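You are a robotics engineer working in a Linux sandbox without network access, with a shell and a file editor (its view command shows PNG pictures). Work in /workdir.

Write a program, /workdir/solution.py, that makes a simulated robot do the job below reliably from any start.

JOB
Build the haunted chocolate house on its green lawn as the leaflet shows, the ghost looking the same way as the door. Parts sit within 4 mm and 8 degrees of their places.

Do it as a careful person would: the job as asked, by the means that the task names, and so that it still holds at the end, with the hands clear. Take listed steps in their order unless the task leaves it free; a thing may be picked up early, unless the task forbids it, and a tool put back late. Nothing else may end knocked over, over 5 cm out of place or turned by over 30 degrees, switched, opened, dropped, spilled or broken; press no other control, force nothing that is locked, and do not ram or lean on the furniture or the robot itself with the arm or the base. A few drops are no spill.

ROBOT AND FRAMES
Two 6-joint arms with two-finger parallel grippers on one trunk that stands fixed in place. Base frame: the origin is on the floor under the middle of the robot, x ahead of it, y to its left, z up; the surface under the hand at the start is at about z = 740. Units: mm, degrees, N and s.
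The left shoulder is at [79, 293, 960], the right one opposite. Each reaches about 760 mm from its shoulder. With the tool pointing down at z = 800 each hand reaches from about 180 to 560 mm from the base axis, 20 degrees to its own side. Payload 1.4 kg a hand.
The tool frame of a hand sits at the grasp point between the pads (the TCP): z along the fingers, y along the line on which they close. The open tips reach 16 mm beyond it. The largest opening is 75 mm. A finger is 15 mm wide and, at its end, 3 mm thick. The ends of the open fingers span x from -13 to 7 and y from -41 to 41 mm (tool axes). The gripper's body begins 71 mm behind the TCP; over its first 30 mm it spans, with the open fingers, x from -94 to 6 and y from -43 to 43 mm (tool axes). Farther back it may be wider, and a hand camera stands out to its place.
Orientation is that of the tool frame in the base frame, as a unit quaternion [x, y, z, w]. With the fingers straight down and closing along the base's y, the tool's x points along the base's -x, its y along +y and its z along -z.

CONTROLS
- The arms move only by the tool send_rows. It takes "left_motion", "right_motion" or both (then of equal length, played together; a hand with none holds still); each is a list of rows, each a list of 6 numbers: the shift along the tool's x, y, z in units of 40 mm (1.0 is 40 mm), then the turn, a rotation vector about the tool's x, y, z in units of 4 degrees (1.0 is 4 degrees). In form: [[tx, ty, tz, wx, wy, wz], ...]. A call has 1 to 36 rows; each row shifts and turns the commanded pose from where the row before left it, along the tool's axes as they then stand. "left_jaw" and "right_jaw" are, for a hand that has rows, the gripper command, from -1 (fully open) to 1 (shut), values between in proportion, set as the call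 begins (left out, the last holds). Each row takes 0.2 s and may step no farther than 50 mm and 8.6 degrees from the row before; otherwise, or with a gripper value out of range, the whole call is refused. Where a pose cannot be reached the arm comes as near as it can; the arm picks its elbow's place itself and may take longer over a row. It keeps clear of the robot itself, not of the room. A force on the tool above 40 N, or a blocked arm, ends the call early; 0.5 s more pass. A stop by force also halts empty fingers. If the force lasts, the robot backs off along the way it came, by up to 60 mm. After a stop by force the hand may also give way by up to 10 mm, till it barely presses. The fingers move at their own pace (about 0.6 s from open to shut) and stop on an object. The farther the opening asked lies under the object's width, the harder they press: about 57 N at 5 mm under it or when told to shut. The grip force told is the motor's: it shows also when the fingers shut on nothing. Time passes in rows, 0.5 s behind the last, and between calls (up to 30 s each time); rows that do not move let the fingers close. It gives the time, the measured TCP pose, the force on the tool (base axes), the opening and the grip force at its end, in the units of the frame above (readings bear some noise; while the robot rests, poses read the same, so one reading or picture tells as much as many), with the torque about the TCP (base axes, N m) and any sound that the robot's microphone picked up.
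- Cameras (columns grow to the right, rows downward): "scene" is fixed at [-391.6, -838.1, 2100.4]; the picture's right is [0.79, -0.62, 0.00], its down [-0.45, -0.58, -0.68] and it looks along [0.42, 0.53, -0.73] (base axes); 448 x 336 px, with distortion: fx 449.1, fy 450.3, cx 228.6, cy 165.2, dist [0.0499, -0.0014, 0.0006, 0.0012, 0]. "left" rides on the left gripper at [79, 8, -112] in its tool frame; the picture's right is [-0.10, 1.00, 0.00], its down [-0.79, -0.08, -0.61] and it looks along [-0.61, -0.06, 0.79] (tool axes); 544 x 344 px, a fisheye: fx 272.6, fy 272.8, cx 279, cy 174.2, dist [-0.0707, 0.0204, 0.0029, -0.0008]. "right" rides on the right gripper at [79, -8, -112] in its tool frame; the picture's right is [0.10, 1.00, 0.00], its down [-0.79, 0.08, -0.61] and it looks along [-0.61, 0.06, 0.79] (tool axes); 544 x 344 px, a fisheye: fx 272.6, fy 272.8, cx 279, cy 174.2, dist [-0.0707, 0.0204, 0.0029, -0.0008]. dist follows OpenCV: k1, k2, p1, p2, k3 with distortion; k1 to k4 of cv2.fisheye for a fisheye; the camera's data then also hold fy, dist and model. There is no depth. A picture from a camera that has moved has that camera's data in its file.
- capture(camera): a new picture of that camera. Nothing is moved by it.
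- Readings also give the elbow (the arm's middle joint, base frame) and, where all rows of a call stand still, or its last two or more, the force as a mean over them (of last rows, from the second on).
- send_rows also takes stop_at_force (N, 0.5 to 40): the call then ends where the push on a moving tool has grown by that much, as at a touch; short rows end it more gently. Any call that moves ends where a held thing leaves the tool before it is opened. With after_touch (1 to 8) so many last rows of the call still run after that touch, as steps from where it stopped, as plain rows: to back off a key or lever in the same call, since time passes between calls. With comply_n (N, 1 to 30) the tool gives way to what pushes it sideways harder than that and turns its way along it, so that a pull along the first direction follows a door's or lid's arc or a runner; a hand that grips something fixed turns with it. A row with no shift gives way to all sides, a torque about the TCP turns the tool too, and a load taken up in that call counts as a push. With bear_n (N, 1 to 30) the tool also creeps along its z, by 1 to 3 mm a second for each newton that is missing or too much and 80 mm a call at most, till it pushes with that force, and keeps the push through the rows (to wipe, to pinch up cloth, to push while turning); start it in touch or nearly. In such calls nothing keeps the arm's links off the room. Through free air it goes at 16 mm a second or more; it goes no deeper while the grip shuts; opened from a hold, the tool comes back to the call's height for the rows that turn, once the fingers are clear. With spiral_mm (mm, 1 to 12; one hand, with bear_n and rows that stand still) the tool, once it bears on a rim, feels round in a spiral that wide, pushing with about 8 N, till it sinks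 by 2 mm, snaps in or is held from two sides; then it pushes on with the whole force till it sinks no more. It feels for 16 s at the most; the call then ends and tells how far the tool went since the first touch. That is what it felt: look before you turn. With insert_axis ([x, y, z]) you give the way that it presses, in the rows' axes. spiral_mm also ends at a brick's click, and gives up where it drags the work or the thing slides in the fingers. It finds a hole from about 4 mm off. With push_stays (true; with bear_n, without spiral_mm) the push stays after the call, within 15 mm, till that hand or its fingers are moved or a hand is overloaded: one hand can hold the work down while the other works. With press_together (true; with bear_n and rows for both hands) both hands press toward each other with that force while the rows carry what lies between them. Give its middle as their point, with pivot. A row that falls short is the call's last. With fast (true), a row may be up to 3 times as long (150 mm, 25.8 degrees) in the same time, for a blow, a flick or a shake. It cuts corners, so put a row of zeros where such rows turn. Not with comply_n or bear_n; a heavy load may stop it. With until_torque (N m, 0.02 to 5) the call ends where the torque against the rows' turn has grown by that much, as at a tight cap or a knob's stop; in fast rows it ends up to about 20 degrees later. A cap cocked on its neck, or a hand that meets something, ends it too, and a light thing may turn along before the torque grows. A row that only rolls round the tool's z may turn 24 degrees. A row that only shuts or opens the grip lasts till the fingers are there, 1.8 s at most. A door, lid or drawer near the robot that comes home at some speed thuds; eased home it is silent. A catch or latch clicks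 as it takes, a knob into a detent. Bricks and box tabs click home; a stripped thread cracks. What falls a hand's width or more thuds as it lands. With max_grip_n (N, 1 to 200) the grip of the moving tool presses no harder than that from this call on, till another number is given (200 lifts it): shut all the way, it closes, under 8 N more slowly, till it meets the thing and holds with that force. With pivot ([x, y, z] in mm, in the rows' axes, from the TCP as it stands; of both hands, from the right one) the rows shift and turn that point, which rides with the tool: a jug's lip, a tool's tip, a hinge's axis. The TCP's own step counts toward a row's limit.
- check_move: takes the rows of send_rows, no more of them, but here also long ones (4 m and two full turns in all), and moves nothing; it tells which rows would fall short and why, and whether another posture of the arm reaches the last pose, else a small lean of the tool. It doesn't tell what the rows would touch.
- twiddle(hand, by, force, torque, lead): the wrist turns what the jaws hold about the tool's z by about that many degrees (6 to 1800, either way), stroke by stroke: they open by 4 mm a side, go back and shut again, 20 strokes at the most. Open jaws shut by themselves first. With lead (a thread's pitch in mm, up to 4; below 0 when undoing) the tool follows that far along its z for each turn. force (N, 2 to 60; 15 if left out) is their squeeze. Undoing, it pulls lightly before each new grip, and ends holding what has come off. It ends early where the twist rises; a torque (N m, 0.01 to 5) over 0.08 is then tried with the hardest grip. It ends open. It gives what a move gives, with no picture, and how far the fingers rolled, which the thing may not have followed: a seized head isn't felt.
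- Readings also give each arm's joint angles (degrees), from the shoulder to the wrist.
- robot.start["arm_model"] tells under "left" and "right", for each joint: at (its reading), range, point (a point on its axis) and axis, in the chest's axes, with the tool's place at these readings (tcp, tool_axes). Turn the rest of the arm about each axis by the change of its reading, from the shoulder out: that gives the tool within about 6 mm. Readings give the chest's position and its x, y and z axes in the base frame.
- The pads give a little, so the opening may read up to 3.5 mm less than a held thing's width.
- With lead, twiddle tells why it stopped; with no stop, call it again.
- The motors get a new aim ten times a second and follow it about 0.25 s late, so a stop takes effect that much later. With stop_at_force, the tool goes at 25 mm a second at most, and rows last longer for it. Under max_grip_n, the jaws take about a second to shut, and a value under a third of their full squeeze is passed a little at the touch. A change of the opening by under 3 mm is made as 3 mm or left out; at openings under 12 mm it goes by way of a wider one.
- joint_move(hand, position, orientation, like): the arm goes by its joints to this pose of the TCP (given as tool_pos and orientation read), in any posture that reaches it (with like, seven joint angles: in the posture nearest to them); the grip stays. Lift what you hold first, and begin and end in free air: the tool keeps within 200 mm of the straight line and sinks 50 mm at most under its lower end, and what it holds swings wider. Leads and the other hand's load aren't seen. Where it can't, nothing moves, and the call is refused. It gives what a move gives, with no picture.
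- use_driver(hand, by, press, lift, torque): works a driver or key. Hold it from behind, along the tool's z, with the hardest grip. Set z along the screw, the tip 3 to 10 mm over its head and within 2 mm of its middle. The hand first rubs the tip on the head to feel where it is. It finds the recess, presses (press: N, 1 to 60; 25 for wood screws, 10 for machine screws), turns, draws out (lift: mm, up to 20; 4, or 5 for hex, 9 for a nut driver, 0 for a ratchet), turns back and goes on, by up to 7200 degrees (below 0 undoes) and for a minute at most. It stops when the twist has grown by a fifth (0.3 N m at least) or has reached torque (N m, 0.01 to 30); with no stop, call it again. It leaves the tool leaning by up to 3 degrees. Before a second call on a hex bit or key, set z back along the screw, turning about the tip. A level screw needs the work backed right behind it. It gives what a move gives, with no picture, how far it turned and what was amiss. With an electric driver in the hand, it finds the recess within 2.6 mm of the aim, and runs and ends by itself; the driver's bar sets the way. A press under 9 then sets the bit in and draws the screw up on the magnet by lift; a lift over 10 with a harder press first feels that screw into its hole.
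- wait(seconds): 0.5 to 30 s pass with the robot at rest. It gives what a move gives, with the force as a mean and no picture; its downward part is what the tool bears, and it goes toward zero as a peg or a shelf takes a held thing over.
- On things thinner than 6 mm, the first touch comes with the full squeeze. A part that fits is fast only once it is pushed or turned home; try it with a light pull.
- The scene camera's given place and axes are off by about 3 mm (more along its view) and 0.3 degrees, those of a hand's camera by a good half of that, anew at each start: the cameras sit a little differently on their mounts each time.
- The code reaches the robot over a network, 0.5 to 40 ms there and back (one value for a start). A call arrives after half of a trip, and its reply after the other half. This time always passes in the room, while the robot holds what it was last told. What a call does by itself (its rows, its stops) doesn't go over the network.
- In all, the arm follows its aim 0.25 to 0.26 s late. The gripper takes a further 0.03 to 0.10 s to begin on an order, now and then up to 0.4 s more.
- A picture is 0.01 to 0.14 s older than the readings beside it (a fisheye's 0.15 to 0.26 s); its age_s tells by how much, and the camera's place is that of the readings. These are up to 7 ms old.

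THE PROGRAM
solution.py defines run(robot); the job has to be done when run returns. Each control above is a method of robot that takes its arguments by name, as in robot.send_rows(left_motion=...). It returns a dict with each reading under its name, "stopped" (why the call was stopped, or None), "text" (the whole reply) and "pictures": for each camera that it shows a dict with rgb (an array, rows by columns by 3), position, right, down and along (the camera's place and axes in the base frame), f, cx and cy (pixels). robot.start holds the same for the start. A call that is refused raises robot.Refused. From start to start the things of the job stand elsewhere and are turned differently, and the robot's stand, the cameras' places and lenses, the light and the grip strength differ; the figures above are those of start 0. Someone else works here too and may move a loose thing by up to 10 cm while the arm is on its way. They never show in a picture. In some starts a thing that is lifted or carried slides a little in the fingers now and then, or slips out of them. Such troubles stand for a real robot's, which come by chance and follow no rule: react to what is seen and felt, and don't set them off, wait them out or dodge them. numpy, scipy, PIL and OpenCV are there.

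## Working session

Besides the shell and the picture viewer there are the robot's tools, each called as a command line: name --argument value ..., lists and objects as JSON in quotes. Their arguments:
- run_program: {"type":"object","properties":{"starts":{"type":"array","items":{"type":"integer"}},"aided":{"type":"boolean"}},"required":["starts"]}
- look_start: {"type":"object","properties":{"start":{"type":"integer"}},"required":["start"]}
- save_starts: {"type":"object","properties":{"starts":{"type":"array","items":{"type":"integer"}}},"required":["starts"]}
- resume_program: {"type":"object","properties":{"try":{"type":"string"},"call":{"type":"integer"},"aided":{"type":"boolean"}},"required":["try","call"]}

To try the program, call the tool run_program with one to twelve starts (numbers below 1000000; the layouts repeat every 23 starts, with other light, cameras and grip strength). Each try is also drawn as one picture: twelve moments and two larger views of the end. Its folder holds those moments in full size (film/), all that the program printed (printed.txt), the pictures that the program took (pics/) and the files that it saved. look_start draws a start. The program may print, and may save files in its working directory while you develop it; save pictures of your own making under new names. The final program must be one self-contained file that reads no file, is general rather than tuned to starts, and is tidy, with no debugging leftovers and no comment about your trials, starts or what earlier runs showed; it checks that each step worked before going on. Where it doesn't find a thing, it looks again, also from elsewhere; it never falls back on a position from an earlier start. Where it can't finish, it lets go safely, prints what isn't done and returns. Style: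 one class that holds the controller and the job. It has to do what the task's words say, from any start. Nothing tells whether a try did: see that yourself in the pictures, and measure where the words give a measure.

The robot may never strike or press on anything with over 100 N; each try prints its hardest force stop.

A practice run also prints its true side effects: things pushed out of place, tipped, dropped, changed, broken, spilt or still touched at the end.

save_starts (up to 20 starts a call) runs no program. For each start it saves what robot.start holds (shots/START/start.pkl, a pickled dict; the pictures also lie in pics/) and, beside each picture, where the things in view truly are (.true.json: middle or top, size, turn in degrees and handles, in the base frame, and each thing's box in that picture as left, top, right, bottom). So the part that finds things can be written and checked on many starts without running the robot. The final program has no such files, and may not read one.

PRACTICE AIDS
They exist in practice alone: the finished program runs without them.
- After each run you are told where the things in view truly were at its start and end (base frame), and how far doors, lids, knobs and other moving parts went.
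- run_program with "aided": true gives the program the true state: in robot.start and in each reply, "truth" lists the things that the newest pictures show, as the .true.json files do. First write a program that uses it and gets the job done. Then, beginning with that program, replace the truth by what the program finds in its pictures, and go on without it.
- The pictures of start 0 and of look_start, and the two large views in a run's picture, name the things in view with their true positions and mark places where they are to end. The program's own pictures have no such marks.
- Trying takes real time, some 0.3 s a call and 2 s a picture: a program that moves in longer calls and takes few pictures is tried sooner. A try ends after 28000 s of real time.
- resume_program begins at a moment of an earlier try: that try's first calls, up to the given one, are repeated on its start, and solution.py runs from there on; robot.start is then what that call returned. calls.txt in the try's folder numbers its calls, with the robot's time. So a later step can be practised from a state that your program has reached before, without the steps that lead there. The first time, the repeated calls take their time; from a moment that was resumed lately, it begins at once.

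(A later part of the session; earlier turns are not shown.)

```bash
cd /workdir && grep -l "w 61.3" runs/*/log.txt; for f in $(grep -l "w 61.3" runs/*/log.txt | head -4); do echo == $f; grep -A14 "w 61.3" $f | grep -E "TAKE|Trouble|gap" | cut -c1-150 | head -24; done; cat xdrop.py
```

```text
runs/026_start6/log.txt
runs/028_start62/log.txt
== runs/026_start6/log.txt
[74 121.7] TAKE moon gable left lean 86 [46.6 13.9 40.1] w 61.3 gap 71.3 pinch sink  cost 13.2
[75 127.9]   play l 12 gap 71.7 lag [-0.6  0.6 -1.1] [-0.2  0.2 -0.1] F [0.7, -0.1, -0.4] 
[78 131.0]   play l 6 gap 71.7 lag [ 0.4 -0.4  1.4] [ 0.1  0.1 -0.5] F [0.5, 0.5, -0.3] 
[81 134.1]   play l 6 gap 71.6 lag [ 0.7 -0.3  2.2] [ 0.3  0.  -0.2] F [-2.1, 0.1, 1.7] 
Trouble: the moon gable is not where it was
[84 137.7]   play l 8 gap 71.7 lag [ 0.7 -0.3 -1.1] [ 0.3  0.  -0.2] F [0.8, -0.8, 0.4] 
[85 140.2]   play l 10 gap 74.6 lag [ 1.  -0.8 -0.5] [-0.1  0.  -0. ] F [1.2, 0.2, 0.3] 
Trouble: no hand can pick up the moon gable
Trouble: no hand can pick up the moon gable
== runs/028_start62/log.txt
[223 340.3] TAKE moon gable right lean 91 [-57.5  16.7  38.6] w 61.3 gap 75.0 pinch sink  cost 16.6
[224 346.2]   play r 11 gap 74.7 lag [-0.3  0.4 -0.1] [ 0.1 -0.3  0.3] F [-0.1, 0.3, -0.3] 
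[227 348.7]   play r 4 gap 74.7 lag [-1.   0.7 -0.2] [-0.  -0.2  0.1] F [0.1, 0.8, 0.3] 
[230 350.9]   play r 2 gap 74.7 lag [-0.3 -0.1 -0.2] [ 0.3 -0.   0.1] F [-0.5, 1.1, 0.5] 
[233 353.0]   play r 2 gap 74.7 lag [0.3 0.4 0.8] [-0.   0.3 -0.2] F [-0.1, 0.4, -0.9] 
[236 356.4]   play r 8 gap 74.4 lag [ 1.2 -0.1  1.7] [ 0.2  0.5 -0.1] F [-3.3, -0.2, 10.7] 
[239 361.2]   play r 1 gap 0.0 lag [1.9 0.4 0.5] [ 0.5  0.1 -0.4] F [-0.3, 0.1, -0.2] 
[240 362.3]   play r 1 gap 73.6 lag [-10.3 -28.9  10.7] [-7.5  0.5 -0.1] F [-8.0, -4.9, 19.6] 
Trouble: the fingers missed the moon gable
[241 363.8]   play r 5 gap 74.7 lag [ 1.2 -2.9  1.6] [-0.3  0.4 -0.1] F [-0.2, 2.1, 2.1] 
[241 363.8] TAKE moon gable right lean -91 [-57.7  17.5  38.6] w 61.3 gap 67.3 pinch sink  cost 11.9
[242 366.6]   play r 10 gap 74.7 lag [ 1.1 -0.8 -0.1] [-0.1  0.1  0. ] F [-1.4, -0.9, -0.3] 
[243 372.3]   play r 26 gap 67.0 lag [ 0.3 -0.4  0.6] [ 0.3 -0.  -0.5] F [0.4, 0.4, -0.3] 
Trouble: the moon gable is not where it was
[246 375.5]   play r 7 gap 74.7 lag [-0.3 -0.3 -1.1] [ 0.2 -0.2  0.1] F [0.5, 0.6, -1.2] 
[249 379.9]   play r 13 gap 74.7 lag [0.4 0.6 1.1] [0.3 0.1 0.1] F [0.5, -0.1, 0.1] 
[252 386.1]   play r 22 gap 74.7 lag [-0.8 -1.   0.6] [ 0.1 -0.1 -0.3] F [0.8, 0.4, -0.1] 
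[255 390.8]   play r 5 gap 74.7 lag [0.4 0.4 0.6] [-0.1  0.2  0. ] F [1.2, 0.8, 0.3] 
[263 400.5] TAKE moon gable left lean 91 [-57.4  15.8  38.6] w 61.3 gap 75.0 pinch sink  cost 15.9
[264 408.3]   play r 20 gap 74.7 lag [ 0.7 -0.1 -0.5] [-0.3 -0.1 -0.4] F [-0.4, -0.1, -0.2] 
[265 415.4]   play l 33 gap 74.7 lag [-3.1 -0.9 -2.8] [ 0.2 -0.1  0. ] F [1.0, -1.2, -0.5] 
[268 418.9]   play l 9 gap 74.7 lag [-1.4  0.7 -2.3] [ 0.4 -0.1  0.1] F [0.8, -0.2, 0.0] 
[271 421.3]   play l 3 gap 74.7 lag [ 0.2 -1.1  0.2] [-0.1 -0.1  0.1] F [-0.9, 1.3, 0.2] 
[274 424.0]   play l 5 gap 74.7 lag [-0.1  0.1  6. ] [0.1 0.3 0.1] F [-2.4, 1.0, 8.6] 

class Dropper(Dev):
    def travel(s, arm, joints, gap=None, alone=True):
        s.travelling = arm.held is not None and arm.held.number in s.to_drop
        try: return super().travel(arm, joints, gap, alone)
        finally: s.travelling = False

    def leave(s, arm):
        was, s.travelling = getattr(s, 'travelling', False), False
        super().leave(arm)
        s.travelling = was

    def play(s, arm, postures, gap=None, pressing=False, **options):
        if getattr(s, 'travelling', False) and arm.held and arm.held.number in s.to_drop and len(postures) > 5:
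            s.to_drop.remove(arm.held.number)
            k = 1 + int(s.rng.uniform(0, 0.6) * (len(postures) - 4))
            super().play(arm, postures[:k])
            super().play(arm, postures[k:k + 3], min(arm.grasp.width + 14, OPEN))
            s.say('DROPPED', arm.held.kind, s.place(arm.held)[:3, 3])
            return super().play(arm, postures[k + 2:k + 3], 0.0)
        return super().play(arm, postures, gap, pressing, **options)


def main(b):
    b.__class__ = Dropper
    here = np.array(b.robot.start['left_tool_pos'])
    st = int(np.argmin([length(pickle.load(open('/workdir/shots/%d/start.pkl' % k, 'rb'))['left_tool_pos'] - here) for k in range(23)]))
    b.rng = np.random.default_rng(st + SEED)
    b.attempt(b.survey)
    b.attempt(b.shift_lawn)
    b.parts = [b.parts[k] for k in GROUPS[st % len(GROUPS)]]
    b.to_drop = [p.number for p in b.parts]
    b.say('LAYOUT', st, [p.kind for p in b.parts])
    for part in b.parts:
        while not b.seated(part) and part.attempts < 10 and (part.base is b.lawn or b.seated(part.base)):
            part.attempts += 1
            b.attempt(b.advance, part)
        b.say('RESULT', part.kind, b.seated(part), part.attempts)
        b.attempt(b.clear_hands) if b.holder() else None
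SEED = 0
GROUPS = [(5, 6, 10), (0, 7, 9), (2, 3, 4), (10, 9, 5)]
```

```bash
cd /workdir && for r in runs/*_start{85,62,39}; do echo == $r; grep -E "DRAG |TAKE ghost|seek ghost|EDGE" $r/log.txt | cut -c1-130; done; ls runs/037_start85/ck*advance* | tr '\n' ' '; python3 - <<'EOF'
import glob,re
# cost of takes & gaps of planning time in dev logs
for f in sorted(glob.glob('/workdir/runs/0[34]*_start*/log.txt')):
    n=len(re.findall(r'DRAG lawn',open(f).read()))
    if n>=3: print(f,n)
EOF
```

```text
== runs/037_start85
[26 36.5] seek ghost 0.77 [683.5  29.  740.   -0.    0.   -0. ] 1.3s
[26 36.5] EDGE 285
[26 36.5] DRAG lawn [ 485.6   56.4 -174.6] -> [ 445.6   96.4 -114.6] 7
[43 72.5] TAKE ghost left lean -56 [ 0.  0. 43.] w 29.5 gap 53.5    cost 11.9
[162 235.1] DRAG block [ 555.4  356.2 -119.8] -> [ 535.4  396.2 -169.8] 6
[312 426.7] DRAG block [ 539.6  394.8 -168.6] -> [ 559.6  354.8 -118.6] 6
[608 843.9] TAKE ghost left lean -16 [ 0.  0. 33.] w 31 gap 55.0    cost 7.5
== runs/028_start62
[26 36.8] seek ghost 0.76 [683.4  19.  740.    0.    0.    0. ] 0.9s
[26 36.8] EDGE 285
[26 36.8] DRAG lawn [ 485.7   46.5 -174.7] -> [ 445.7   86.5 -114.7] 7
[43 74.4] TAKE ghost left lean -56 [ 0.  0. 43.] w 29.5 gap 53.5    cost 12.0
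[141 220.3] DRAG block [ 555.6  344.  -119.8] -> [ 495.6  404.  -159.8] 5
[167 256.9] seek ghost 0.80 [363.  440.4 740.    0.   -0.    0. ] 0.1s
== runs/029_start62
== runs/027_start39
[26 37.0] seek ghost 0.81 [683.3  19.5 740.   -0.    0.    0. ] 1.3s
[26 37.0] EDGE 285
[26 37.0] DRAG lawn [ 485.9   46.9 -174.6] -> [ 445.9   86.9 -114.6] 7
[170 224.2] DRAG block [ 555.6  345.  -119.8] -> [ 475.6  365.  -129.8] 5
[338 426.8] DRAG block [ 481.3  365.9 -128.4] -> [ 561.3  345.9 -118.4] 5
runs/037_start85/ck026_advance.pkl runs/037_start85/ck043_advance.pkl runs/037_start85/ck070_advance.pkl runs/037_start85/ck107_advance.pkl runs/037_start85/ck162_advance.pkl runs/037_start85/ck185_advance.pkl runs/037_start85/ck211_advance.pkl runs/037_start85/ck266_advance.pkl runs/037_start85/ck312_advance.pkl runs/037_start85/ck328_advance.pkl runs/037_start85/ck366_advance.pkl runs/037_start85/ck404_advance.pkl runs/037_start85/ck416_advance.pkl runs/037_start85/ck475_advance.pkl runs/037_start85/ck512_advance.pkl runs/037_start85/ck570_advance.pkl runs/037_start85/ck608_advance.pkl /workdir/runs/030_start57/log.txt 24
/workdir/runs/030_start63/log.txt 4
/workdir/runs/037_start86/log.txt 5
/workdir/runs/041_start109/log.txt 4
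```

```bash
cd /workdir && grep -c "out of reach" runs/0[34]*/log.txt | grep -v ":0"; for f in $(grep -l "out of reach" runs/0[34]*/log.txt | head -5); do echo == $f; grep -B7 -A2 "Trouble: a pose is out of reach" $f | cut -c1-170 | head -24; done
```

```text
runs/031_start76/log.txt:6
runs/032_start76/log.txt:6
runs/037_start84/log.txt:1
== runs/031_start76/log.txt
[507 662.5]     in hand [ 3.1  0.3 -2.1 -0.6  1.6 -0.3] to seat [  3.6  -0.   18.3  -0.2 -11.9  -0. ]
[508 664.4]   play l 4 gap 7.0 lag [-2.2 -0.4 -3. ] [ 0.   0.5 -0.1] F [2.1, -0.1, -0.6] 
[510 665.4]   look r lawn:98/182 moon:87/31 roof:93/89 towe:90/20 spir:97/32 ghos:92/24 3.4s
[510 665.4]     in hand [ 3.1  0.3 -2.1 -0.6  1.6 -0.3] to seat [  4.6   0.1  13.8   0.1 -11.6   0.1]
[511 665.4]   look l lawn:95/83 tomb:100/28 tomb:91/45 door:70/84 roof:96/106 2.7s
[511 665.4]     in hand [ 4.   0.3 -1.5 -0.3 -3.4 -0.5] to seat [ 1.5  0.4 11.9  0.3 -6.8  0.1]
[511 665.4] STOP left [1.1, -0.6, -0.1] [8.7, 65.5, 0.0, 43.8, 61.9, 90.6, 6.1] None
Trouble: a pose is out of reach
[512 668.2]   play l 8 gap 7.0 lag [2.2 0.9 2.1] [-0.  -0.5  0.1] F [-1.8, 0.0, -0.3] 
[513 673.6]   play r 24 gap 75.0 lag [ 1.4 -0.9 -2.5] [-0.1  0.1 -0.2] F [1.2, -0.5, 0.2] 
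--
[547 711.7]     in hand [ 3.1  0.3 -1.7 -0.3 -0.6 -0.6] to seat [  3.2   1.9  17.3   0.  -10.5   0. ]
[548 713.6]   play l 4 gap 7.0 lag [-1.  -0.5 -0.1] [0.1 0.3 0.4] F [0.0, -0.6, -0.5] 
[550 714.6]   look r lawn:98/186 tomb:79/14 moon:86/29 roof:92/86 towe:89/18 spir:94/32 ghos:80/30 4.3s
[550 714.6]     in hand [ 3.1  0.3 -1.7 -0.3 -0.4 -0.6] to seat [  4.1   0.   16.6   0.1 -11.6  -0.4]
[551 714.6]   look l lawn:100/81 tomb:100/26 tomb:100/34 door:71/79 roof:98/107 2.7s
[551 714.6]     in hand [ 3.3  0.2 -1.  -0.3 -2.  -0.5] to seat [ 3.5 -0.2 15.3  0.  -9.9 -0.4]
[551 714.6] STOP left [-1.4, 0.0, 0.0] [8.7, 70.4, 0.0, 33.5, 69.2, 90.6, 5.5] None
Trouble: a pose is out of reach
[552 717.3]   play l 7 gap 7.0 lag [-1.8 -0.6 -1.4] [-0.1  0.6  0.2] F [2.9, 0.4, 0.1] 
[553 722.7]   play r 24 gap 75.0 lag [ 2.  -1.  -0.2] [-0.1 -0.1 -0.3] F [0.1, 0.3, 0.3] 
--
[615 781.8]     in hand [ 3.1  0.3 -1.3 -0.4 -0.3 -0.6] to seat [  6.9   0.2  12.6  -0.2 -12.1   0. ]
[616 785.5]   play l 13 gap 7.0 lag [-2.   2.  -0.9] [-0.1  0.2 -0.1] F [-1.6, 0.0, 0.9] 
== runs/032_start76/log.txt
[509 670.3]     in hand [ 3.1  0.2 -1.3 -0.5 -0.7 -0.3] to seat [-16.1   1.1  15.6  -0.6   3.5   0.2]
[510 674.0]   play l 13 gap 7.0 lag [ 2.6 -1.3 -0.6] [ 0.1 -0.2 -0. ] F [-2.6, 0.1, -0.9] 
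[512 675.0]   look r lawn:98/186 tomb:93/14 moon:88/33 roof:92/83 towe:83/18 spir:94/31 ghos:85/33 2.7s
[512 675.0]     in hand [ 3.1  0.2 -1.3 -0.5 -0.6 -0.3] to seat [  2.1   1.6  16.6   0.3 -10.9  -0. ]
[513 675.0]   look l lawn:99/82 tomb:100/26 tomb:100/26 door:79/61 roof:98/108 1.7s
[513 675.0]     in hand [ 3.5  0.2 -1.3 -0.4 -2.7 -0.4] to seat [ 1.4  3.3 15.7  0.3 -8.8 -0. ]
[513 675.0] STOP left [-2.4, 0.9, -0.9] [8.8, 70.1, 0.0, 34.0, 68.5, 90.3, 6.1] None
Trouble: a pose is out of reach
[514 677.6]   play l 7 gap 7.0 lag [-1.3 -0.7 -2.2] [-0.   0.4 -0.2] F [-1.0, 0.3, -0.3] 
[515 683.0]   play r 24 gap 75.0 lag [ 1.5  1.1 -1. ] [-0.   0.2 -0.2] F [0.4, -0.2, 0.4] 
--
[549 721.2]     in hand [ 3.3  0.3 -2.  -0.5  0.6 -0.5] to seat [  4.3   0.4  16.7  -0.1 -12.3   0. ]
[550 723.2]   play l 4 gap 7.0 lag [-2.5  0.9 -3.7] [0.1 1.2 0. ] F [2.5, -1.1, -1.7] 
[552 724.2]   look r lawn:97/186 side:100/1 moon:75/36 roof:95/80 towe:89/18 spir:97/32 ghos:88/34 2.9s
[552 724.2]     in hand [ 3.3  0.3 -2.  -0.5  0.6 -0.5] to seat [  5.4  -1.1  13.4   0.1 -12.2   0. ]
[553 724.2]   look l lawn:99/78 tomb:100/27 tomb:100/32 door:72/75 roof:96/104 1.8s
[553 724.2]     in hand [ 3.5  0.3 -1.3 -0.4 -2.8 -0.6] to seat [ 2.7 -0.5 11.8  0.2 -8.9  0.1]
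[553 724.2] STOP left [2.4, -1.3, 0.0] [8.5, 69.3, 0.0, 36.4, 66.9, 90.4, 5.8] None
Trouble: a pose is out of reach
[554 727.3]   play l 10 gap 7.0 lag [ 1.3 -0.4  3.4] [-0.  -0.5  0.3] F [1.9, -1.2, 0.2] 
[555 732.6]   play r 24 gap 75.0 lag [ 0.6  0.6 -0.4] [-0.2 -0.  -0.4] F [-0.5, 0.2, -0.1] 
--
[568 747.4]     in hand [ 2.7  0.3 -1.1 -0.4  0.3 -0.6] to seat [  2.4   0.3  17.5   0.  -11.1   0. ]
[569 751.1]   play l 13 gap 7.0 lag [-1.3  0.4 -0.5] [-0.1  0.4 -0. ] F [3.1, -0.6, 5.2] 
== runs/037_start84/log.txt
[383 539.7]     in hand [ 2.1 -0.  -0.6  0.1  0.4 -0.1] to seat [ 1.3  0.4 15.2 -0.  -9.9 -0. ]
[384 543.3]   play l 13 gap 7.1 lag [-0.4 -1.   0.7] [-0.1  0.3  0.2] F [-0.7, 0.0, -0.3] 
[386 544.4]   look r lawn:96/176 tomb:69/13 moon:74/35 roof:90/81 towe:94/16 spir:94/32 5.0s
[386 544.4]     in hand [ 2.2 -0.  -0.8  0.2  0.2 -0.1] to seat [  2.9   0.5   9.6  -0.2 -11.3  -0.1]
[387 544.4]   look l lawn:99/69 tomb:100/27 tomb:83/46 door:76/80 roof:97/104 2.0s
[387 544.4]     in hand [ 2.7 -0.  -1.1  0.2 -1.7 -0.1] to seat [ 2.1 -0.1  9.4  0.  -9.3  0. ]
[387 544.4] STOP left [-1.1, 0.4, -0.1] [7.2, 69.7, 0.0, 36.8, 71.8, 89.7, 1.2] None
Trouble: a pose is out of reach
[388 547.0]   play l 8 gap 7.1 lag [ 0.3 -1.7 -2.7] [-0.2  0.3 -0.1] F [-0.2, -0.3, 0.3] 
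[389 553.1]   play r 24 gap 74.8 lag [ 0.5 -0.8 -2.2] [-0.4 -0.  -0.3] F [-0.6, 0.3, -0.2] 
```

View /workdir/runs/042_start122/film.png

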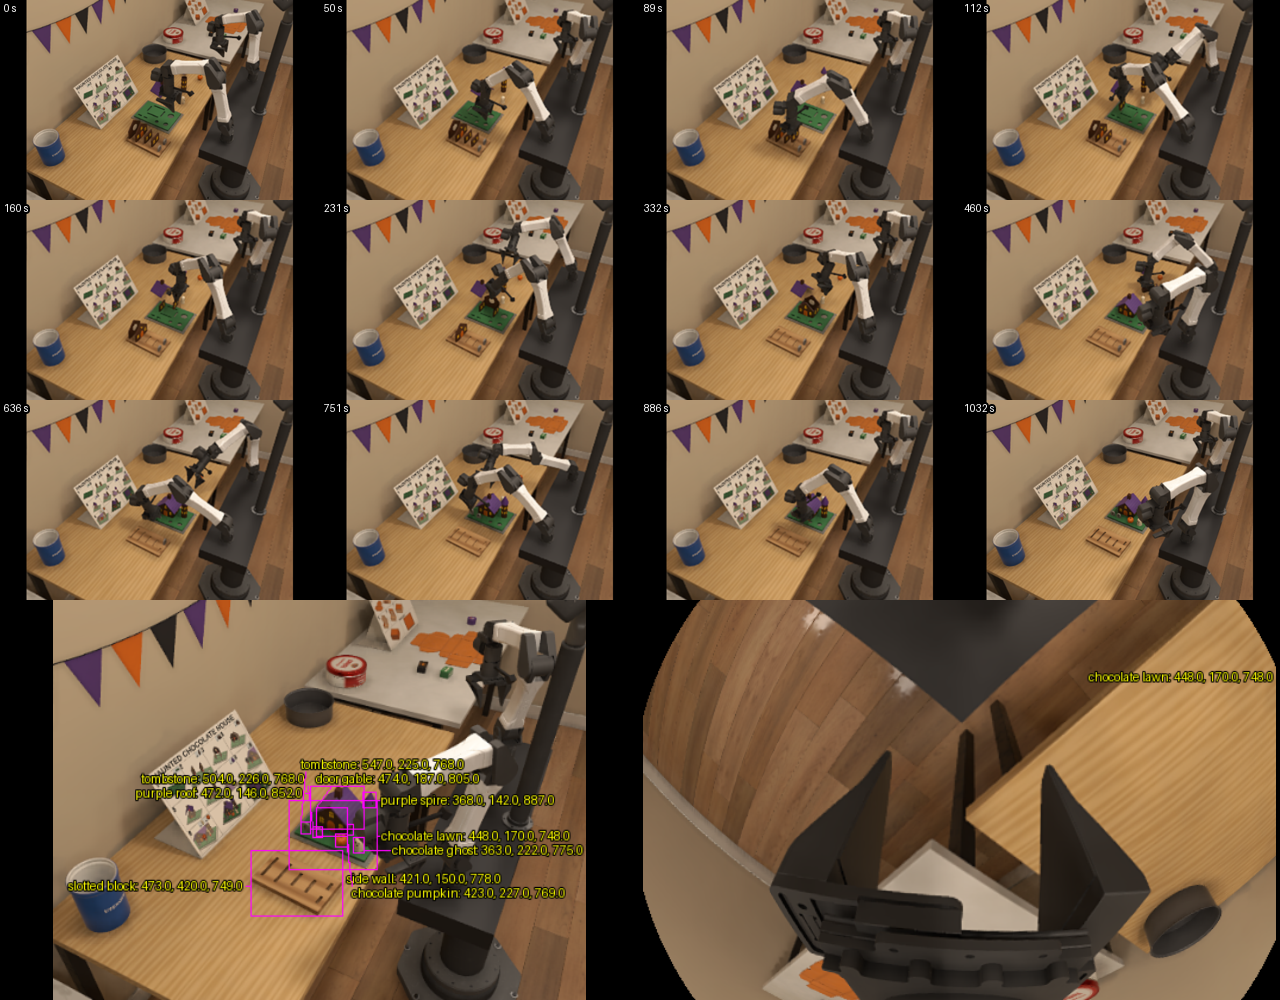

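```bash
cd /workdir; cmp solution.py old/solution_042.py && echo same; wc -l solution.py src/*; ls runs | tail -15
```

```text
same
  2470 solution.py
   232 src/dev.py
   496 src/p1.py
   742 src/p2.py
   574 src/p3.py
   659 src/p4.py
  5173 total
041_start118
041_start119
041_start120
042_start121
042_start122
042_start123
042_start124
042_start125
042_start126
042_start127
042_start128
042_start129
042_start130
042_start131
042_start132
```

```bash
cd /workdir; cat src/p4*
```

```text
    # ------------------------------------------------------------ looking about

    def viewpoints(self, arm, spot, distance):
        """Postures that show a spot in the open part of an arm's picture, each with its cost, heading and lean."""
        headings, leans = (grid.ravel() for grid in np.meshgrid(np.arange(0, 360, 15.0), np.arange(-30, 46, 7.5)))
        sight = apply(arm.mount, distance * unit(np.array([0, -0.27, 1])))[0]
        joints = self.joints_for(arm, shift(*spot) @ turn(Z, headings) @ turn(Y, -leans) @ DOWN @ shift(*-sight))
        room = joint_room(joints)
        costs = 10 / room.clip(1) + length(joints - arm.joints) / 200
        return tuple(values[room > 4] for values in (joints, costs, headings, leans))

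    def look_at(self, spot, distance, heading=None, lean=0.0):
        """Takes a picture of a spot, if possible looking towards this heading. Returns None if no hand gets there."""
        options = []
        for arm in self.arms.values():
            joints, costs, headings, leans = self.viewpoints(arm, spot, distance)
            costs += np.abs(leans - lean) / 20 + 0.6 * arm.parked + 9 * bool(arm.held)
            if heading is not None:
                costs += np.abs((headings - heading + 180) % 360 - 180) / 30
            options += zip(costs, itertools.repeat(arm), joints)
        obstacles = self.obstacles()
        clear = ((arm, joints) for _, arm, joints in sorted(options, key=lambda option: option[0])
                 if self.clearance(arm, joints[None], OPEN, obstacles, self.load(arm))[0] > 26)
        for arm, joints in itertools.islice(clear, 0, 15, 7):
            if self.attempt(self.travel, arm, joints, None if arm.held else OPEN):
                return self.look(arm)
        return None

    def watch(self, arm, goal, ways):
        """Has the free arm watch from the side while this one brings its thing to a goal and leaves by these ways."""
        watcher, thing = self.arms[OTHER[arm.hand]], arm.held
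        tool, spot = goal @ np.linalg.inv(thing.pose), apply(goal, thing.shape.middle)[0]
        there, *leaving = (self.body(arm, self.joints_for(arm, shift(*way) @ tool)) for way in (np.zeros(3), *ways))
        joints, costs, _, leans = map(np.concatenate, zip(*(self.viewpoints(watcher, spot, distance)
                                                            for distance in (220, 280, 350, 440))))
        eyes = (self.tool_at(watcher, joints) @ watcher.mount)[:, :3, 3]
        marks = apply(goal, thing.shape.corners[(thing.shape.corners @ BEARINGS.T).argmax(0)])
        sights = marks + (eyes[:, None] - marks) * np.linspace(0.03, 0.75, 25)[:, None, None, None]
        worth = (distances(self.obstacles() + there, sights) > 0).all(0).mean(1)
        worth *= 0.25 + np.abs(unit(eyes - spot) @ tool[:3, 1])
        costs += np.abs(leans - 25) / 40 - 4 * np.log(worth / length(eyes - spot) + 1e-6)
        working = grown(sum(leaving, there), ARMS_APART)
        obstacles = self.obstacles() + working + self.other_arm(watcher)
        clear = (posture for posture in joints[np.argsort(costs)]
                 if self.clearance(watcher, posture[None], OPEN, obstacles)[0] > 20)
        for posture in itertools.islice(clear, 5):
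            if self.route(watcher, self.posture(watcher), posture, working)[0] >= 0:
                if self.attempt(self.travel, watcher, posture, OPEN, False):
                    self.watcher, thing.doubt = watcher, 1.0
                    return
        self.park(watcher)

    def survey(self):
        """Looks over the whole table, from other sides too while a thing is missing."""
        views = [self.make_view(arm, self.robot.start['pictures'][arm.hand]) for arm in self.arms.values()]
        for view in views:
            self.calibrate(view)
        wanted = [self.lawn, self.block, *(thing for thing in self.things if thing.kind in LOOSE)]
        for swing in (0, 50, -50):
            for x, y, heading in SURVEY:
                views.append(self.look_at((x, y, TABLE), 350, heading + swing, 15 * (x > 500)))
            views = [view for view in views if view]
            for thing in wanted:
                if thing.pose is None:
                    self.seek(thing, views)
            if all(thing.pose is not None for thing in wanted):
                break
        memory = self.remember()
        self.seek(self.leaflet, views)
        pose = self.leaflet.pose
        self.restore(memory)
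        self.leaflet.pose = pose
        self.find_edge(views)

    @staticmethod
    def astray(thing):
        """Whether a thing has fallen, or the fingers keep missing it."""
        return thing.dropped is not None or thing.misses >= 2

    def find(self, thing):
        """Looks for a thing that is not where it was: first near its last place, then all over the table."""
        last = thing.dropped if thing.dropped is not None else self.place(thing)[:2, 3] if self.known(thing) else None
        spots = [] if last is None else [(*last, heading) for heading in (0, 80, -80)]
        standing = thing.kind in TRAYS or thing.kind in LOOSE and not self.astray(thing)
        views, studied, former = [], [], (thing.parent, thing.pose)
        for x, y, heading in spots + [(x, y, heading + swing) for swing in (25, -25) for x, y, heading in SURVEY]:
            view = self.look_at((x, y, TABLE), 400 if thing is self.lawn else 330, heading)
            views = views[-2:] + [view] if view else views
            if view and (self.stays(view, thing) or standing and self.seek(thing, views)
                         or len(views) == 3 and thing.kind not in TRAYS and self.study(thing, views, studied)):
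                thing.dropped, thing.missed, thing.misses = None, False, 0
                return True
        self.reset(thing, *former, spread(1, 1, 0.5, 0.5, 0.5, 1))
        thing.missed, thing.misses = False, 0
        return False

    def stays(self, view, thing):
        """Whether a view shows a part in the slot or hole where it was last known to be."""
        if thing.parent is None or thing.misses >= 2:
            return False
        self.track(view, thing)
        return thing.support >= 0.65 and thing.shown >= 12

    def study(self, part, views, studied):
        """Looks closely at a spot where these views show a part's colours, unless it has been studied already.

        Returns whether the part was found there, or at its seat.
        """
        if part.kind in FOOT and self.known(part.base) and self.seek_at_seat(part, views):
            return True
        part.parent = part.pose = None
        score, pose = self.lies_shown(part, [self.clues(view, part) for view in views])[0]
        self.take_readings(self.reply)
        spot = apply(pose, part.shape.middle)[0]
        if score < 0.12 or any(length(spot - other) < 30 for other in studied):
            return False
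        studied.append(spot)
        close = [self.look_at(spot, 170 + 1.2 * part.shape.radius, heading, 8) for heading in (-110, 0, 110)]
        close = [view for view in close if view]
        if not self.seek_fallen(part, (views + close)[-3:]):
            return False
        if self.upright(part) and part.pose[2, 3] < TABLE + 3:
            self.suppose(part, on_table(part.pose), 1.5)
        return True

    def inspect(self, parts, view=None):
        """Measures how parts stand on the lawn, from other sides too till each has shown well and in its place.

        A part that the pictures don't show where they should is looked for.
        """
        absences = {part.number: 0 for part in parts}
        for heading in (None, 'inward', 55, -55, 0):
            if not view:
                spot = np.mean([apply(self.place(part), part.shape.middle)[0] for part in parts], 0)
                x, y = self.goals(self.roof)[0, :2, 3] - spot[:2]
                view = self.look_at(spot, 300, np.degrees(np.arctan2(y, x)) if heading == 'inward' else heading, 20)
            for part in parts if view and not self.lawn.missed else ():
                self.track(view, part)
                absences[part.number] += part.shown >= 12 and part.support < 0.4
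                if part.shown >= 20 and part.support >= 0.55:
                    absences[part.number], part.lost = -9, False
                    parts = [other for other in parts if other is not part or not self.seated(part)]
            if not parts:
                return
            view = None
        for part in parts:
            part.missed = False
            if absences[part.number] >= 2:
                part.lost = not self.find(part)

    def find_face(self, ghost):
        """Looks at the ghost from several sides till its face has shown well."""
        for swing in (0, 0, 120, -120, 60, -60, 180):
            if ghost.face.max() > 1.5:
                return
            pose = self.place(ghost)
            front = pose @ turn(Z, FACINGS[ghost.face.argmax()] if ghost.face.max() > 0.2 else swing)
            self.look_at(pose[:3, 3] + [0, 0, 35], 190, np.degrees(np.arctan2(front[1, 1], front[0, 1])), 22)
            if ghost.missed:
                raise RuntimeError('the ghost is not where it was')

    # ------------------------------------------------------------ handling

    def root(self, thing):
        return thing if thing.parent is None or self.in_hand(thing) else self.root(thing.parent)

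    def nudged(self, thing):
        """Allows for a small shift of whatever a thing stands in."""
        if thing is not None:
            self.loosen(self.root(thing), spread(1, 1, 0, 0, 0, 0.5))

    def take(self, plan):
        """Goes to a thing step by step, making sure that it is still there, and grips it."""
        arm, thing, grasp, way, giver = plan.arm, plan.thing, plan.grasp, plan.way, self.holder()
        root, planned = self.root(thing), self.place(thing) @ grasp.pose

        def aim(share):
            tool = self.place(thing) @ grasp.pose
            change = as_step(between(planned, tool))
            if root.missed or length(change[:3]) > 16 or length(change[3:]) > 8:
                raise RuntimeError(f'the {root.kind} is not where it was')
            return shift(*(share * way)) @ tool @ shift(z=grasp.sink * (share == 0))

        def failure(words):
            self.loosen(root, self.slack(root))
            for other in thing.grasps:
                other.failures += 0.7 * (other.point == grasp.point) + 0.3 * (other is grasp)
            return RuntimeError(f'the fingers {words} the {thing.kind}')

        thing.misses += 1
        thing.halts += 1
        self.travel(arm, self.joints_for(arm, aim(1)), plan.gap, alone=not giver)
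        self.look(arm)
        above = ((apply(self.place(thing), thing.shape.corners) - planned[:3, 3]) @ unit(way)).max() + 23
        tolerance = 1.2 if grasp.sink else 4, (plan.gap - grasp.width) / 8, 4
        self.lead(arm, lambda: aim(np.clip(above / length(way), 0.1, 0.8)), tolerance)
        lag = self.slide(arm, aim(0), 0.3, pressing=True)
        thing.halts = 0
        if length(lag[:3]) > 5 + grasp.sink:
            raise failure('met')
        self.look(arm)
        if length(between(aim(0), self.place(arm.tool))[:3, 3]) > 6 + grasp.sink / 2:
            raise failure('are not at')
        self.play(arm, [self.posture(arm)], 0.0, pressing=True, max_grip_n=DRAG_GRIP if thing.kind in TRAYS else GRIP)
        self.nudged(None if giver else thing.parent)
        if not -4.5 < arm.gap - grasp.width < 4:
            self.play(arm, [self.posture(arm)], plan.gap, pressing=True)
            raise failure('missed')
        thing.origin, thing.misses = None if giver else (thing.parent, thing.pose), 0
        self.hand_over(thing, arm.tool)
        arm.held, arm.grasp = thing, grasp
        if giver:
            giver.held = None
        loose = np.array([1, 0, 1, grasp.pinch, 1, thing.kind in ROUND or grasp.pinch])
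        thing.pose = as_pose(as_step(thing.pose @ grasp.pose) * loose) @ np.linalg.inv(grasp.pose)
        axes, askew = adjoint(np.linalg.inv(thing.pose)), self.askew(grasp)
        doubt = spread(0.6, 0.4 * askew, 0.6, 0.6 * askew, 0.7, 0.6 * askew)
        self.renew(thing, axes * loose @ np.linalg.inv(axes), axes @ doubt @ axes.T)

    def shove(self, plan):
        """Pushes a fallen part along with the shut fingertips."""
        arm, part = plan.arm, plan.thing
        pushed = shift(*plan.push) @ self.place(part)
        self.mind_block()
        self.travel(arm, self.joints_for(arm, shift(*plan.way) @ plan.start), 0.0)
        self.look(arm)
        self.lead(arm, lambda: shift(*0.3 * plan.way) @ plan.start, (2, 2, 1.2))
        part.dropped = apply(pushed, part.shape.middle)[0, :2]
        if length(self.slide(arm, plan.start, 0.3, pressing=True)[:3]) > 6:
            raise RuntimeError(f'the fingers met the {part.kind}')
        self.reset(part, None, pushed, spread(6, 6, 6, 6, 6, 6))
        self.slide(arm, shift(*plan.push) @ plan.start, 0.2, pressing=True)
        self.slide(arm, shift(*-6 * unit(plan.push)) @ self.place(arm.tool), 0.3, pressing=True)
        self.leave(arm)

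    def pass_over(self, giver):
        """Offers the held part to the other hand, which takes it by a proper grasp. Returns whether they can meet."""
        thing = giver.held
        self.leave(giver)
        self.loosen(thing, self.slack(thing))
        self.look(giver)
        plan = self.meeting(giver, thing, self.present_grasp(giver))
        if not plan:
            return False
        self.travel(giver, plan.posture)
        self.loosen(thing, self.slack(thing))
        self.look(giver)
        plan.way = (self.place(thing) @ plan.grasp.pose)[:3, :3] @ WITHDRAWAL[-1, :3, 3]
        try:
            self.take(plan)
        except RuntimeError:
            plan.grasp.failures += 1
            self.withdraw(plan.arm)
            raise
        self.play(giver, [self.posture(giver)], min(giver.grasp.width + 12, OPEN), pressing=True)
        self.withdraw(giver)
        self.loosen(thing, self.slack(thing) / 4)
        self.look(giver)
        self.park(giver)
        return True

    def withdraw(self, arm):
        """Draws an empty hand straight back if it is near the other one."""
        near = length(self.place(arm.tool)[:3, 3] - self.place(self.arms[OTHER[arm.hand]].tool)[:3, 3])
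        if near < 90:
            self.relax(arm)
            self.slide(arm, self.place(arm.tool) @ shift(z=min(near / 2 - 85, -45)), 0.4)

    @staticmethod
    def present_grasp(arm):
        return Record(pose=np.linalg.inv(arm.held.pose), width=arm.grasp.width, spare=arm.grasp.spare)

    def check_hold(self, arm):
        """Makes sure that what a hand holds is still between its fingers. A plate may fall back into its slot."""
        thing = arm.held
        if thing and arm.gap < arm.grasp.width - min(5.5, 0.7 * arm.grasp.width):
            self.hand_over(thing, None)
            arm.held, thing.missed = None, True
            if thing.kind not in TRAYS:
                thing.dropped = apply(thing.pose, thing.shape.middle)[0, :2]
< truncated lines 282-359 >
...f pose[2, 3] < 2.5 and length(pose[:2, 3]) < 3.5:
                    return
                jams[choice] += 1
            else:
                aside = np.clip(aside - 0.5 * across, -1.5, 1.5)
            self.relax(arm)
            self.slide(arm, shift(z=np.clip(depth + 8 - pose[2, 3], 8, 18)) @ self.place(arm.tool), 0.15)
            self.nudged(base)
            self.look_holding(arm)
        raise RuntimeError(f'the {thing.kind} did not go in')

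    def set_down(self, arm, base, seat):
        """Lowers the held thing onto the table, or the roof to just over the gables: pressed, it would slide."""
        stages = ((4, (1.5, 0.8, 2.5)), (0.8, (1.5, 1.3, 1))) if base else ((4, 3),)
        for height, tolerance in (RISE, 4), *stages:
            self.lead(arm, lambda: shift(z=height) @ self.site(base, seat), tolerance)
        if not base:
            self.slide(arm, shift(z=-2) @ seat @ np.linalg.inv(arm.held.pose), 0.1, pressing=True)

    def let_go(self, arm, base=None, seat=None):
        thing = arm.held
        gap, _ = self.opening(arm, thing, self.place(thing), self.present_grasp(arm))
        self.attempt(self.relax, arm)
        self.attempt(self.play, arm, [self.posture(arm)], gap, True)
        if not arm.held:
            return
        self.hand_over(thing, base)
        arm.held = None
        if thing.kind in FOOT and base:
            turned = as_step(between(seat, thing.pose))[5] * (thing.kind in ROUND)
            self.reset(thing, base, seat @ turn(Z, turned), spread(0.4, 0.4, 0.8, 2, 0.7, 0.5))
        elif base:
            self.reset(thing, base, seat @ shift(y=between(seat, thing.pose)[1, 3]), spread(0.6, 1.5, 0.5, 0.4, 1, 0.4))
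        elif self.upright(thing):
            self.suppose(thing, on_table(thing.pose), 3.0)
        else:
            self.loosen(thing, self.slack(thing))
        self.attempt(self.leave, arm)
        if base:
            walls = [part for part in self.family(base) if COVERS.get(part.kind) == 'roof']
            self.inspect(walls if 'gable' in thing.kind else [thing], self.watcher and self.look(self.watcher))
        else:
            self.look(arm)

    # ------------------------------------------------------------ the job

    @staticmethod
    def alike(thing, pose):
        """All poses in which a thing looks as it does in this one."""
        step = {'door gable': 360, 'ghost': 360}.get(thing.kind, 15 if thing.kind in ROUND else 180)
        return pose @ turn(Z, np.arange(0, 360, step))

    def seats(self, part):
        """All poses on its base in which a part stands right."""
        facing = FACINGS[part.face.argmax()] if part.kind == 'ghost' else 0
        return self.alike(part, shift(*part.spot[:3]) @ turn(Z, part.spot[3] - facing))

    def goals(self, part):
        return self.place(part.base) @ self.seats(part)

    def leeway(self, part):
        """How far a part may stand off its seat. A roof that creeps along its ridge is put right at the end."""
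        if part is not self.roof or self.tower.parent is not self.lawn:
            return 3.2
        return 2.4 if self.ghost.parent is self.lawn else 9.0

    def seated(self, part):
        for seat in self.seats(part) if part.parent is part.base and not part.missed else ():
            miss = between(seat, part.pose)
            turned = as_step(miss)[3:] * [1, 1, part.kind not in ROUND or part.kind == 'ghost']
            moved = np.maximum(apply(miss, part.shape.middle)[0] - part.shape.middle, (-FAR, -FAR, -1))
            if length(moved) < self.leeway(part) and length(turned) < (4.5 if part is self.ghost else 5.5):
                return True
        return False

    def stands(self, thing):
        """Poses on the table with free room for a thing and the fingers."""
        headings = range(0, {'ghost': 360, 'door gable': 360}.get(thing.kind, 1 if thing.kind in ROUND else 180), 30)
        poses = np.array([shift(x, y, TABLE) @ turn(Z, heading)
                          for x in range(240, 601, 40) for y in range(-400, 481, 40) for heading in headings])
        return poses[self.table_room(thing, poses, (1, 0.7, 0.35)) > 30]

    def hand_on(self, thing, limit=np.inf):
        """Sets a part down where a hand can take it on to its place within a cost. Returns whether it did."""
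        goals = self.goals(thing)
        stands, costs = self.stands(thing), [grasp.cost for grasp in thing.grasps]
        resting = self.strain(thing, stands)
        there = (resting + self.strain(thing, [self.place(thing)], costs)).min(1)
        placing = resting + self.strain(thing, goals[:1], self.grasp_costs(thing, goals[0]))
        ranks = there + placing.reshape(len(stands), 2, -1).min(2).T
        best = sorted((rank[k], k) for rank in ranks for k in np.argsort(rank)[:6] if rank[k] < HOPELESS)
        for stand in stands[[k for _, k in best]]:
            onward = self.plan(thing, [stand], goals, 6)
            if onward and onward.cost > limit:
                break
            plan = onward and self.plan(thing, [self.place(thing)], self.alike(thing, stand))
            if plan:
                self.take(plan)
                self.put(plan.arm, None, self.alike(thing, stand))
                return True
        return False

    def put(self, arm, base, seats):
        """Puts the held thing on one of these seats; failing that upright on the table, or there as it hangs."""
        thing, seat = arm.held, self.carry(arm, base, seats)
        hanging = DOWN @ thing.pose
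        low = apply(hanging, thing.shape.corners)[:, 2].min()
        for attitude in np.eye(4), shift(*-apply(hanging, thing.shape.middle)[0, :2], -low) @ hanging:
            if seat is None:
                base, stands = None, self.alike(thing, self.stands(thing)[:, None]).reshape(-1, 4, 4) @ attitude
                rooms = joint_room(self.joints_for(arm, stands @ np.linalg.inv(thing.pose)))
                seat = self.carry(arm, None, stands[np.argsort(-rooms)[:60:2]])
        if seat is not None:
            (self.insert if base and thing.kind in FOOT else self.set_down)(arm, base, seat)
            self.let_go(arm, base, seat)
        elif not self.pass_over(arm):
            raise RuntimeError(f'there is no place for the {thing.kind}')

    def drag(self, tray, path):
        """Slides a tray along as much of a path as one hand can. Returns whether it did."""
        counts = {int(np.ceil(share * len(path))) for share in (1, 0.8, 0.6, 0.45, 0.3)}
        for count in sorted(counts - {1}, reverse=True):
            plan = self.plan(tray, path[:count - 1], path[count - 1:count], 5)
            if plan:
                arm = plan.arm
                self.take(plan)
                if tray is self.block:
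                    self.mind_block()
                tools = path[:count] @ np.linalg.inv(tray.pose)
                tools[:, 2, 3] = self.place(arm.tool)[2, 3] + 1
                postures = np.vstack([self.posture(arm), self.joints_for(arm, tools[1:])])
                try:
                    lag = self.play(arm, self.paced(arm, postures, 0.3), pressing=True)
                    if length(lag[:3]) > 5:
                        beyond = shift(*tools[-1, :3, :3] @ -lag[:3] * [1, 1, 0]) @ tools[-1]
                        self.slide(arm, beyond, 0.3, pressing=True)
                finally:
                    if arm.held:
                        self.let_go(arm)
                return True
        tray.attempts += len(path) > 1
        return False

    def shift_lawn(self, staying=-DRAG_COST):
        """Drags the lawn if the steps left are much easier elsewhere. Returns whether it did."""
        blocks = np.array([shift(-pull) @ self.block.pose for pull in (0, 50, 100)])

        def cost_at(lawns):
            rims = apply(lawns, rim(self.lawn.shape) + [0, 0, 9])
            apart = np.transpose([distances([(self.block.shape, block)], rims).min(1) for block in blocks])
            pulling = HOPELESS * (apart < [0, 12, 12]) + [0, DRAG_COST, DRAG_COST + 0.5]
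            return (self.effort(lawns, blocks) + pulling).min(1)

        return self.drag(self.lawn, self.drag_path(self.lawn, cost_at, staying))

    def mind_block(self):
        """Notes where the block stands before the hands first move it."""
        if self.block_home is None:
            self.block_home = self.place(self.block)

    def draw_block_near(self):
        """Drags the block to where the gables are within reach. Returns whether it did."""
        path = self.drag_path(self.block, lambda blocks: self.effort([self.lawn.pose], blocks)[0])
        return self.drag(self.block, path)

    def put_block_back(self):
        """Drags the block back if it stands far from where it stood. Returns whether it did."""
        def away(poses):
            return length(apply(poses, rim(self.block.shape)) - apply(self.block_home, rim(self.block.shape))).mean(-1)

        return (self.block_home is not None and away(self.block.pose) > 30
                and self.drag(self.block, self.drag_path(self.block, lambda blocks: away(blocks) / 4)))

    def fetch_early(self):
        """Brings a loose part nearer if the house would later bar the way to it. Returns whether it did."""
        memory, barred = self.remember(), None
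        for part in self.parts:
            if part.parent is None and part.pose is not None and not part.attempts:
                barred = barred if self.plan(part, [part.pose], [part.pose], 6) else part
            part.parent, part.pose = part.base, self.seats(part)[0]
        self.restore(memory)
        if barred:
            barred.attempts += 1
        return barred and self.known(barred.base) and self.hand_on(barred)

    def ease(self, part, cost):
        """Moves the block, the lawn or a part itself so that its step costs less. Returns whether it did."""
        if part.kind in LOOSE:
            eased = self.hand_on(part, cost - HANDING_ON)
        else:
            eased = (part.parent is self.block and self.draw_block_near() or self.shift_lawn()
                     or self.hand_on(part, cost - 2 * HANDING_ON))
        return eased or cost == np.inf and self.shift_lawn(HOPELESS)

    def pass_on(self, arm):
        """Goes on with a part that a hand still holds. One that the other hand keeps missing is laid back."""
        part = arm.held
        if part.misses >= 2 and part.origin:
            self.put(arm, None, [self.place(part.origin[0]) @ part.origin[1]])
        elif not (arm.grasp.pinch and self.pass_over(arm)):
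            unsure = part.kind == 'ghost' and part.face.max() < 0.5
            self.put(arm, part.base, [] if unsure else self.seats(part))

    def recover(self, part, plan):
        """Picks up a fallen part, by the given plan if there is no pinch, or else pushes it into the open."""
        plan = self.rescue(part) or plan
        if plan:
            self.take(plan)
            part.face = np.zeros(len(FACINGS))
            return
        plan = self.freeing(part)
        if not plan:
            part.misses += 1
            raise RuntimeError(f'no hand can pick up the {part.kind}')
        self.shove(plan)

    def advance(self, part):
        """Does the next move that brings a part nearer to its place."""
        arm = self.holder()
        for thing in (self.lawn,) if arm else (self.lawn, part if self.astray(part) else self.root(part)):
            if (thing.pose is None or thing.missed or self.astray(thing)) and not self.find(thing):
                part.attempts += 5
                raise RuntimeError(f'the {thing.kind} is not to be seen')
        if arm:
            return self.pass_on(arm)
        for thing in self.things:
            if thing.parent is None and thing.missed:
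                self.find(thing)
        if part.parent is part.base:
            self.inspect([part])
            if self.seated(part) or part.parent is not part.base:
                return
            for cover in self.parts:
                if cover.kind == COVERS.get(part.kind) and cover.parent is cover.base:
                    return self.hand_on(cover)
        upright, bare = self.upright(part), len(self.family(self.lawn)) == 1
        if upright and bare and (self.shift_lawn() or self.fetch_early()):
            return
        if upright and 'gable' not in part.kind and self.put_block_back():
            return
        if part.kind == 'ghost' and upright:
            self.find_face(part)
        plan = (upright or part.kind != 'ghost') and self.plan(part, [self.place(part)], self.goals(part))
        cost = plan.cost if plan else np.inf
        if not upright and cost > AWKWARD + 4:
            self.recover(part, plan)
        elif not (upright and cost > AWKWARD and self.ease(part, cost)):
            if not plan:
                raise RuntimeError(f'no hand can bring the {part.kind} to its place')
            self.take(plan)
            self.put(plan.arm, part.base, self.seats(part))

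    def parts_left(self):
        return [part for part in self.parts if not self.seated(part)]

    def check_house(self):
        """Measures the finished house anew: every part, and the way that the ghost looks."""
        for part in self.parts:
            self.loosen(part, self.slack(part) / 25)
        self.inspect(self.parts)
        if self.ghost.parent is self.lawn:
            self.ghost.face *= 0.3 / max(self.ghost.face.max(), 0.3)
            self.find_face(self.ghost)

    def attempt(self, action, *arguments):
        """Does something that may go wrong; then the hands stop pressing. Returns whether it went well."""
        try:
            action(*arguments)
            return True
        except (RuntimeError, ValueError, self.robot.Refused) as trouble:
            print('Trouble:', trouble)
        for arm in self.arms.values():
            if length(between(arm.command, self.read_tool(arm.hand))[:3, 3]) > 6 and action != self.relax:
                self.attempt(self.relax, arm)
        return False

    def clear_hands(self):
        """Sets down what the hands still hold and takes them out of the way."""
        for arm in self.arms.values():
            if arm.held:
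                self.put(arm, None, [])
        for arm in sorted(self.arms.values(), key=lambda arm: arm is not self.watcher):
            self.park(arm)

    def build(self):
        self.attempt(self.survey)
        for _ in range(5):
            while self.parts_left() and self.parts_left()[0].attempts < ATTEMPTS:
                part = self.parts_left()[0]
                part.attempts += 1
                self.attempt(self.advance, part)
            if self.parts_left() or self.attempt(self.check_house) and not self.parts_left():
                break
        any(self.attempt(self.clear_hands) for _ in range(3))
        undone = [part.kind for part in self.parts if part.lost or not self.seated(part)]
        if undone:
            print('Not done:', ', '.join(undone))


def run(robot):
    Builder(robot).build()
```

```bash
cd /workdir; export OMP_NUM_THREADS=1 OPENBLAS_NUM_THREADS=1; cat mp.py; ls runs/042_start123; ls runs/042_start123/pics | tail -24; tail -12 runs/042_start123/calls.txt; cat runs/042_start123/printed.txt
```

```text
# mp.py RUN cols width call... [crop x0 y0 x1 y1 via env CROP]: montage of a clean run's pictures by call number
import sys,glob,os,cv2,numpy as np
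run,c,w=sys.argv[1],int(sys.argv[2]),int(sys.argv[3])
caps=[int(l.split()[0]) for l in open(f'runs/{run}/calls.txt') if 'capture' in l]
files=sorted(glob.glob(f'runs/{run}/pics/*.png'),key=lambda f:int(os.path.basename(f).split('_')[0]))[-len(caps):]
ims=[]
for n in map(int,sys.argv[4:]):
    n=caps[n] if n<0 else n
    f=files[caps.index(n)];im=cv2.imread(f)
    if os.environ.get('CROP'):
        x0,y0,x1,y1=map(int,os.environ['CROP'].split());im=im[y0:y1,x0:x1]
    im=cv2.resize(im,(w,w*im.shape[0]//im.shape[1]),interpolation=cv2.INTER_CUBIC);cv2.putText(im,f'{n} {f.split("_")[-1][0]}',(5,20),0,.7,(0,0,255),2);ims.append(im)
ims+=[ims[0]*0]*(-len(ims)%c)
cv2.imwrite('/tmp/m.png',np.vstack([np.hstack(ims[k:k+c]) for k in range(0,len(ims),c)]))
calls.txt
film
film.png
pics
printed.txt
solution.py
668_left.json
668_left.png
671_right.json
671_right.png
672_left.json
672_left.png
675_right.json
675_right.png
676_left.json
676_left.png
681_right.json
681_right.png
686_left.json
686_left.png
689_left.json
689_left.png
692_left.json
692_left.png
695_left.json
695_left.png
698_left.json
698_left.png
702_right.json
702_right.png
641 883.2 s capture
642 887.1 s send_rows
643 888.1 s wait
644 888.1 s capture
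645 891.1 s send_rows
646 892.1 s wait
647 892.2 s capture
648 895.9 s send_rows
649 901.3 s send_rows
650 902.3 s wait
651 902.3 s capture
652 908.0 s send_rows
```

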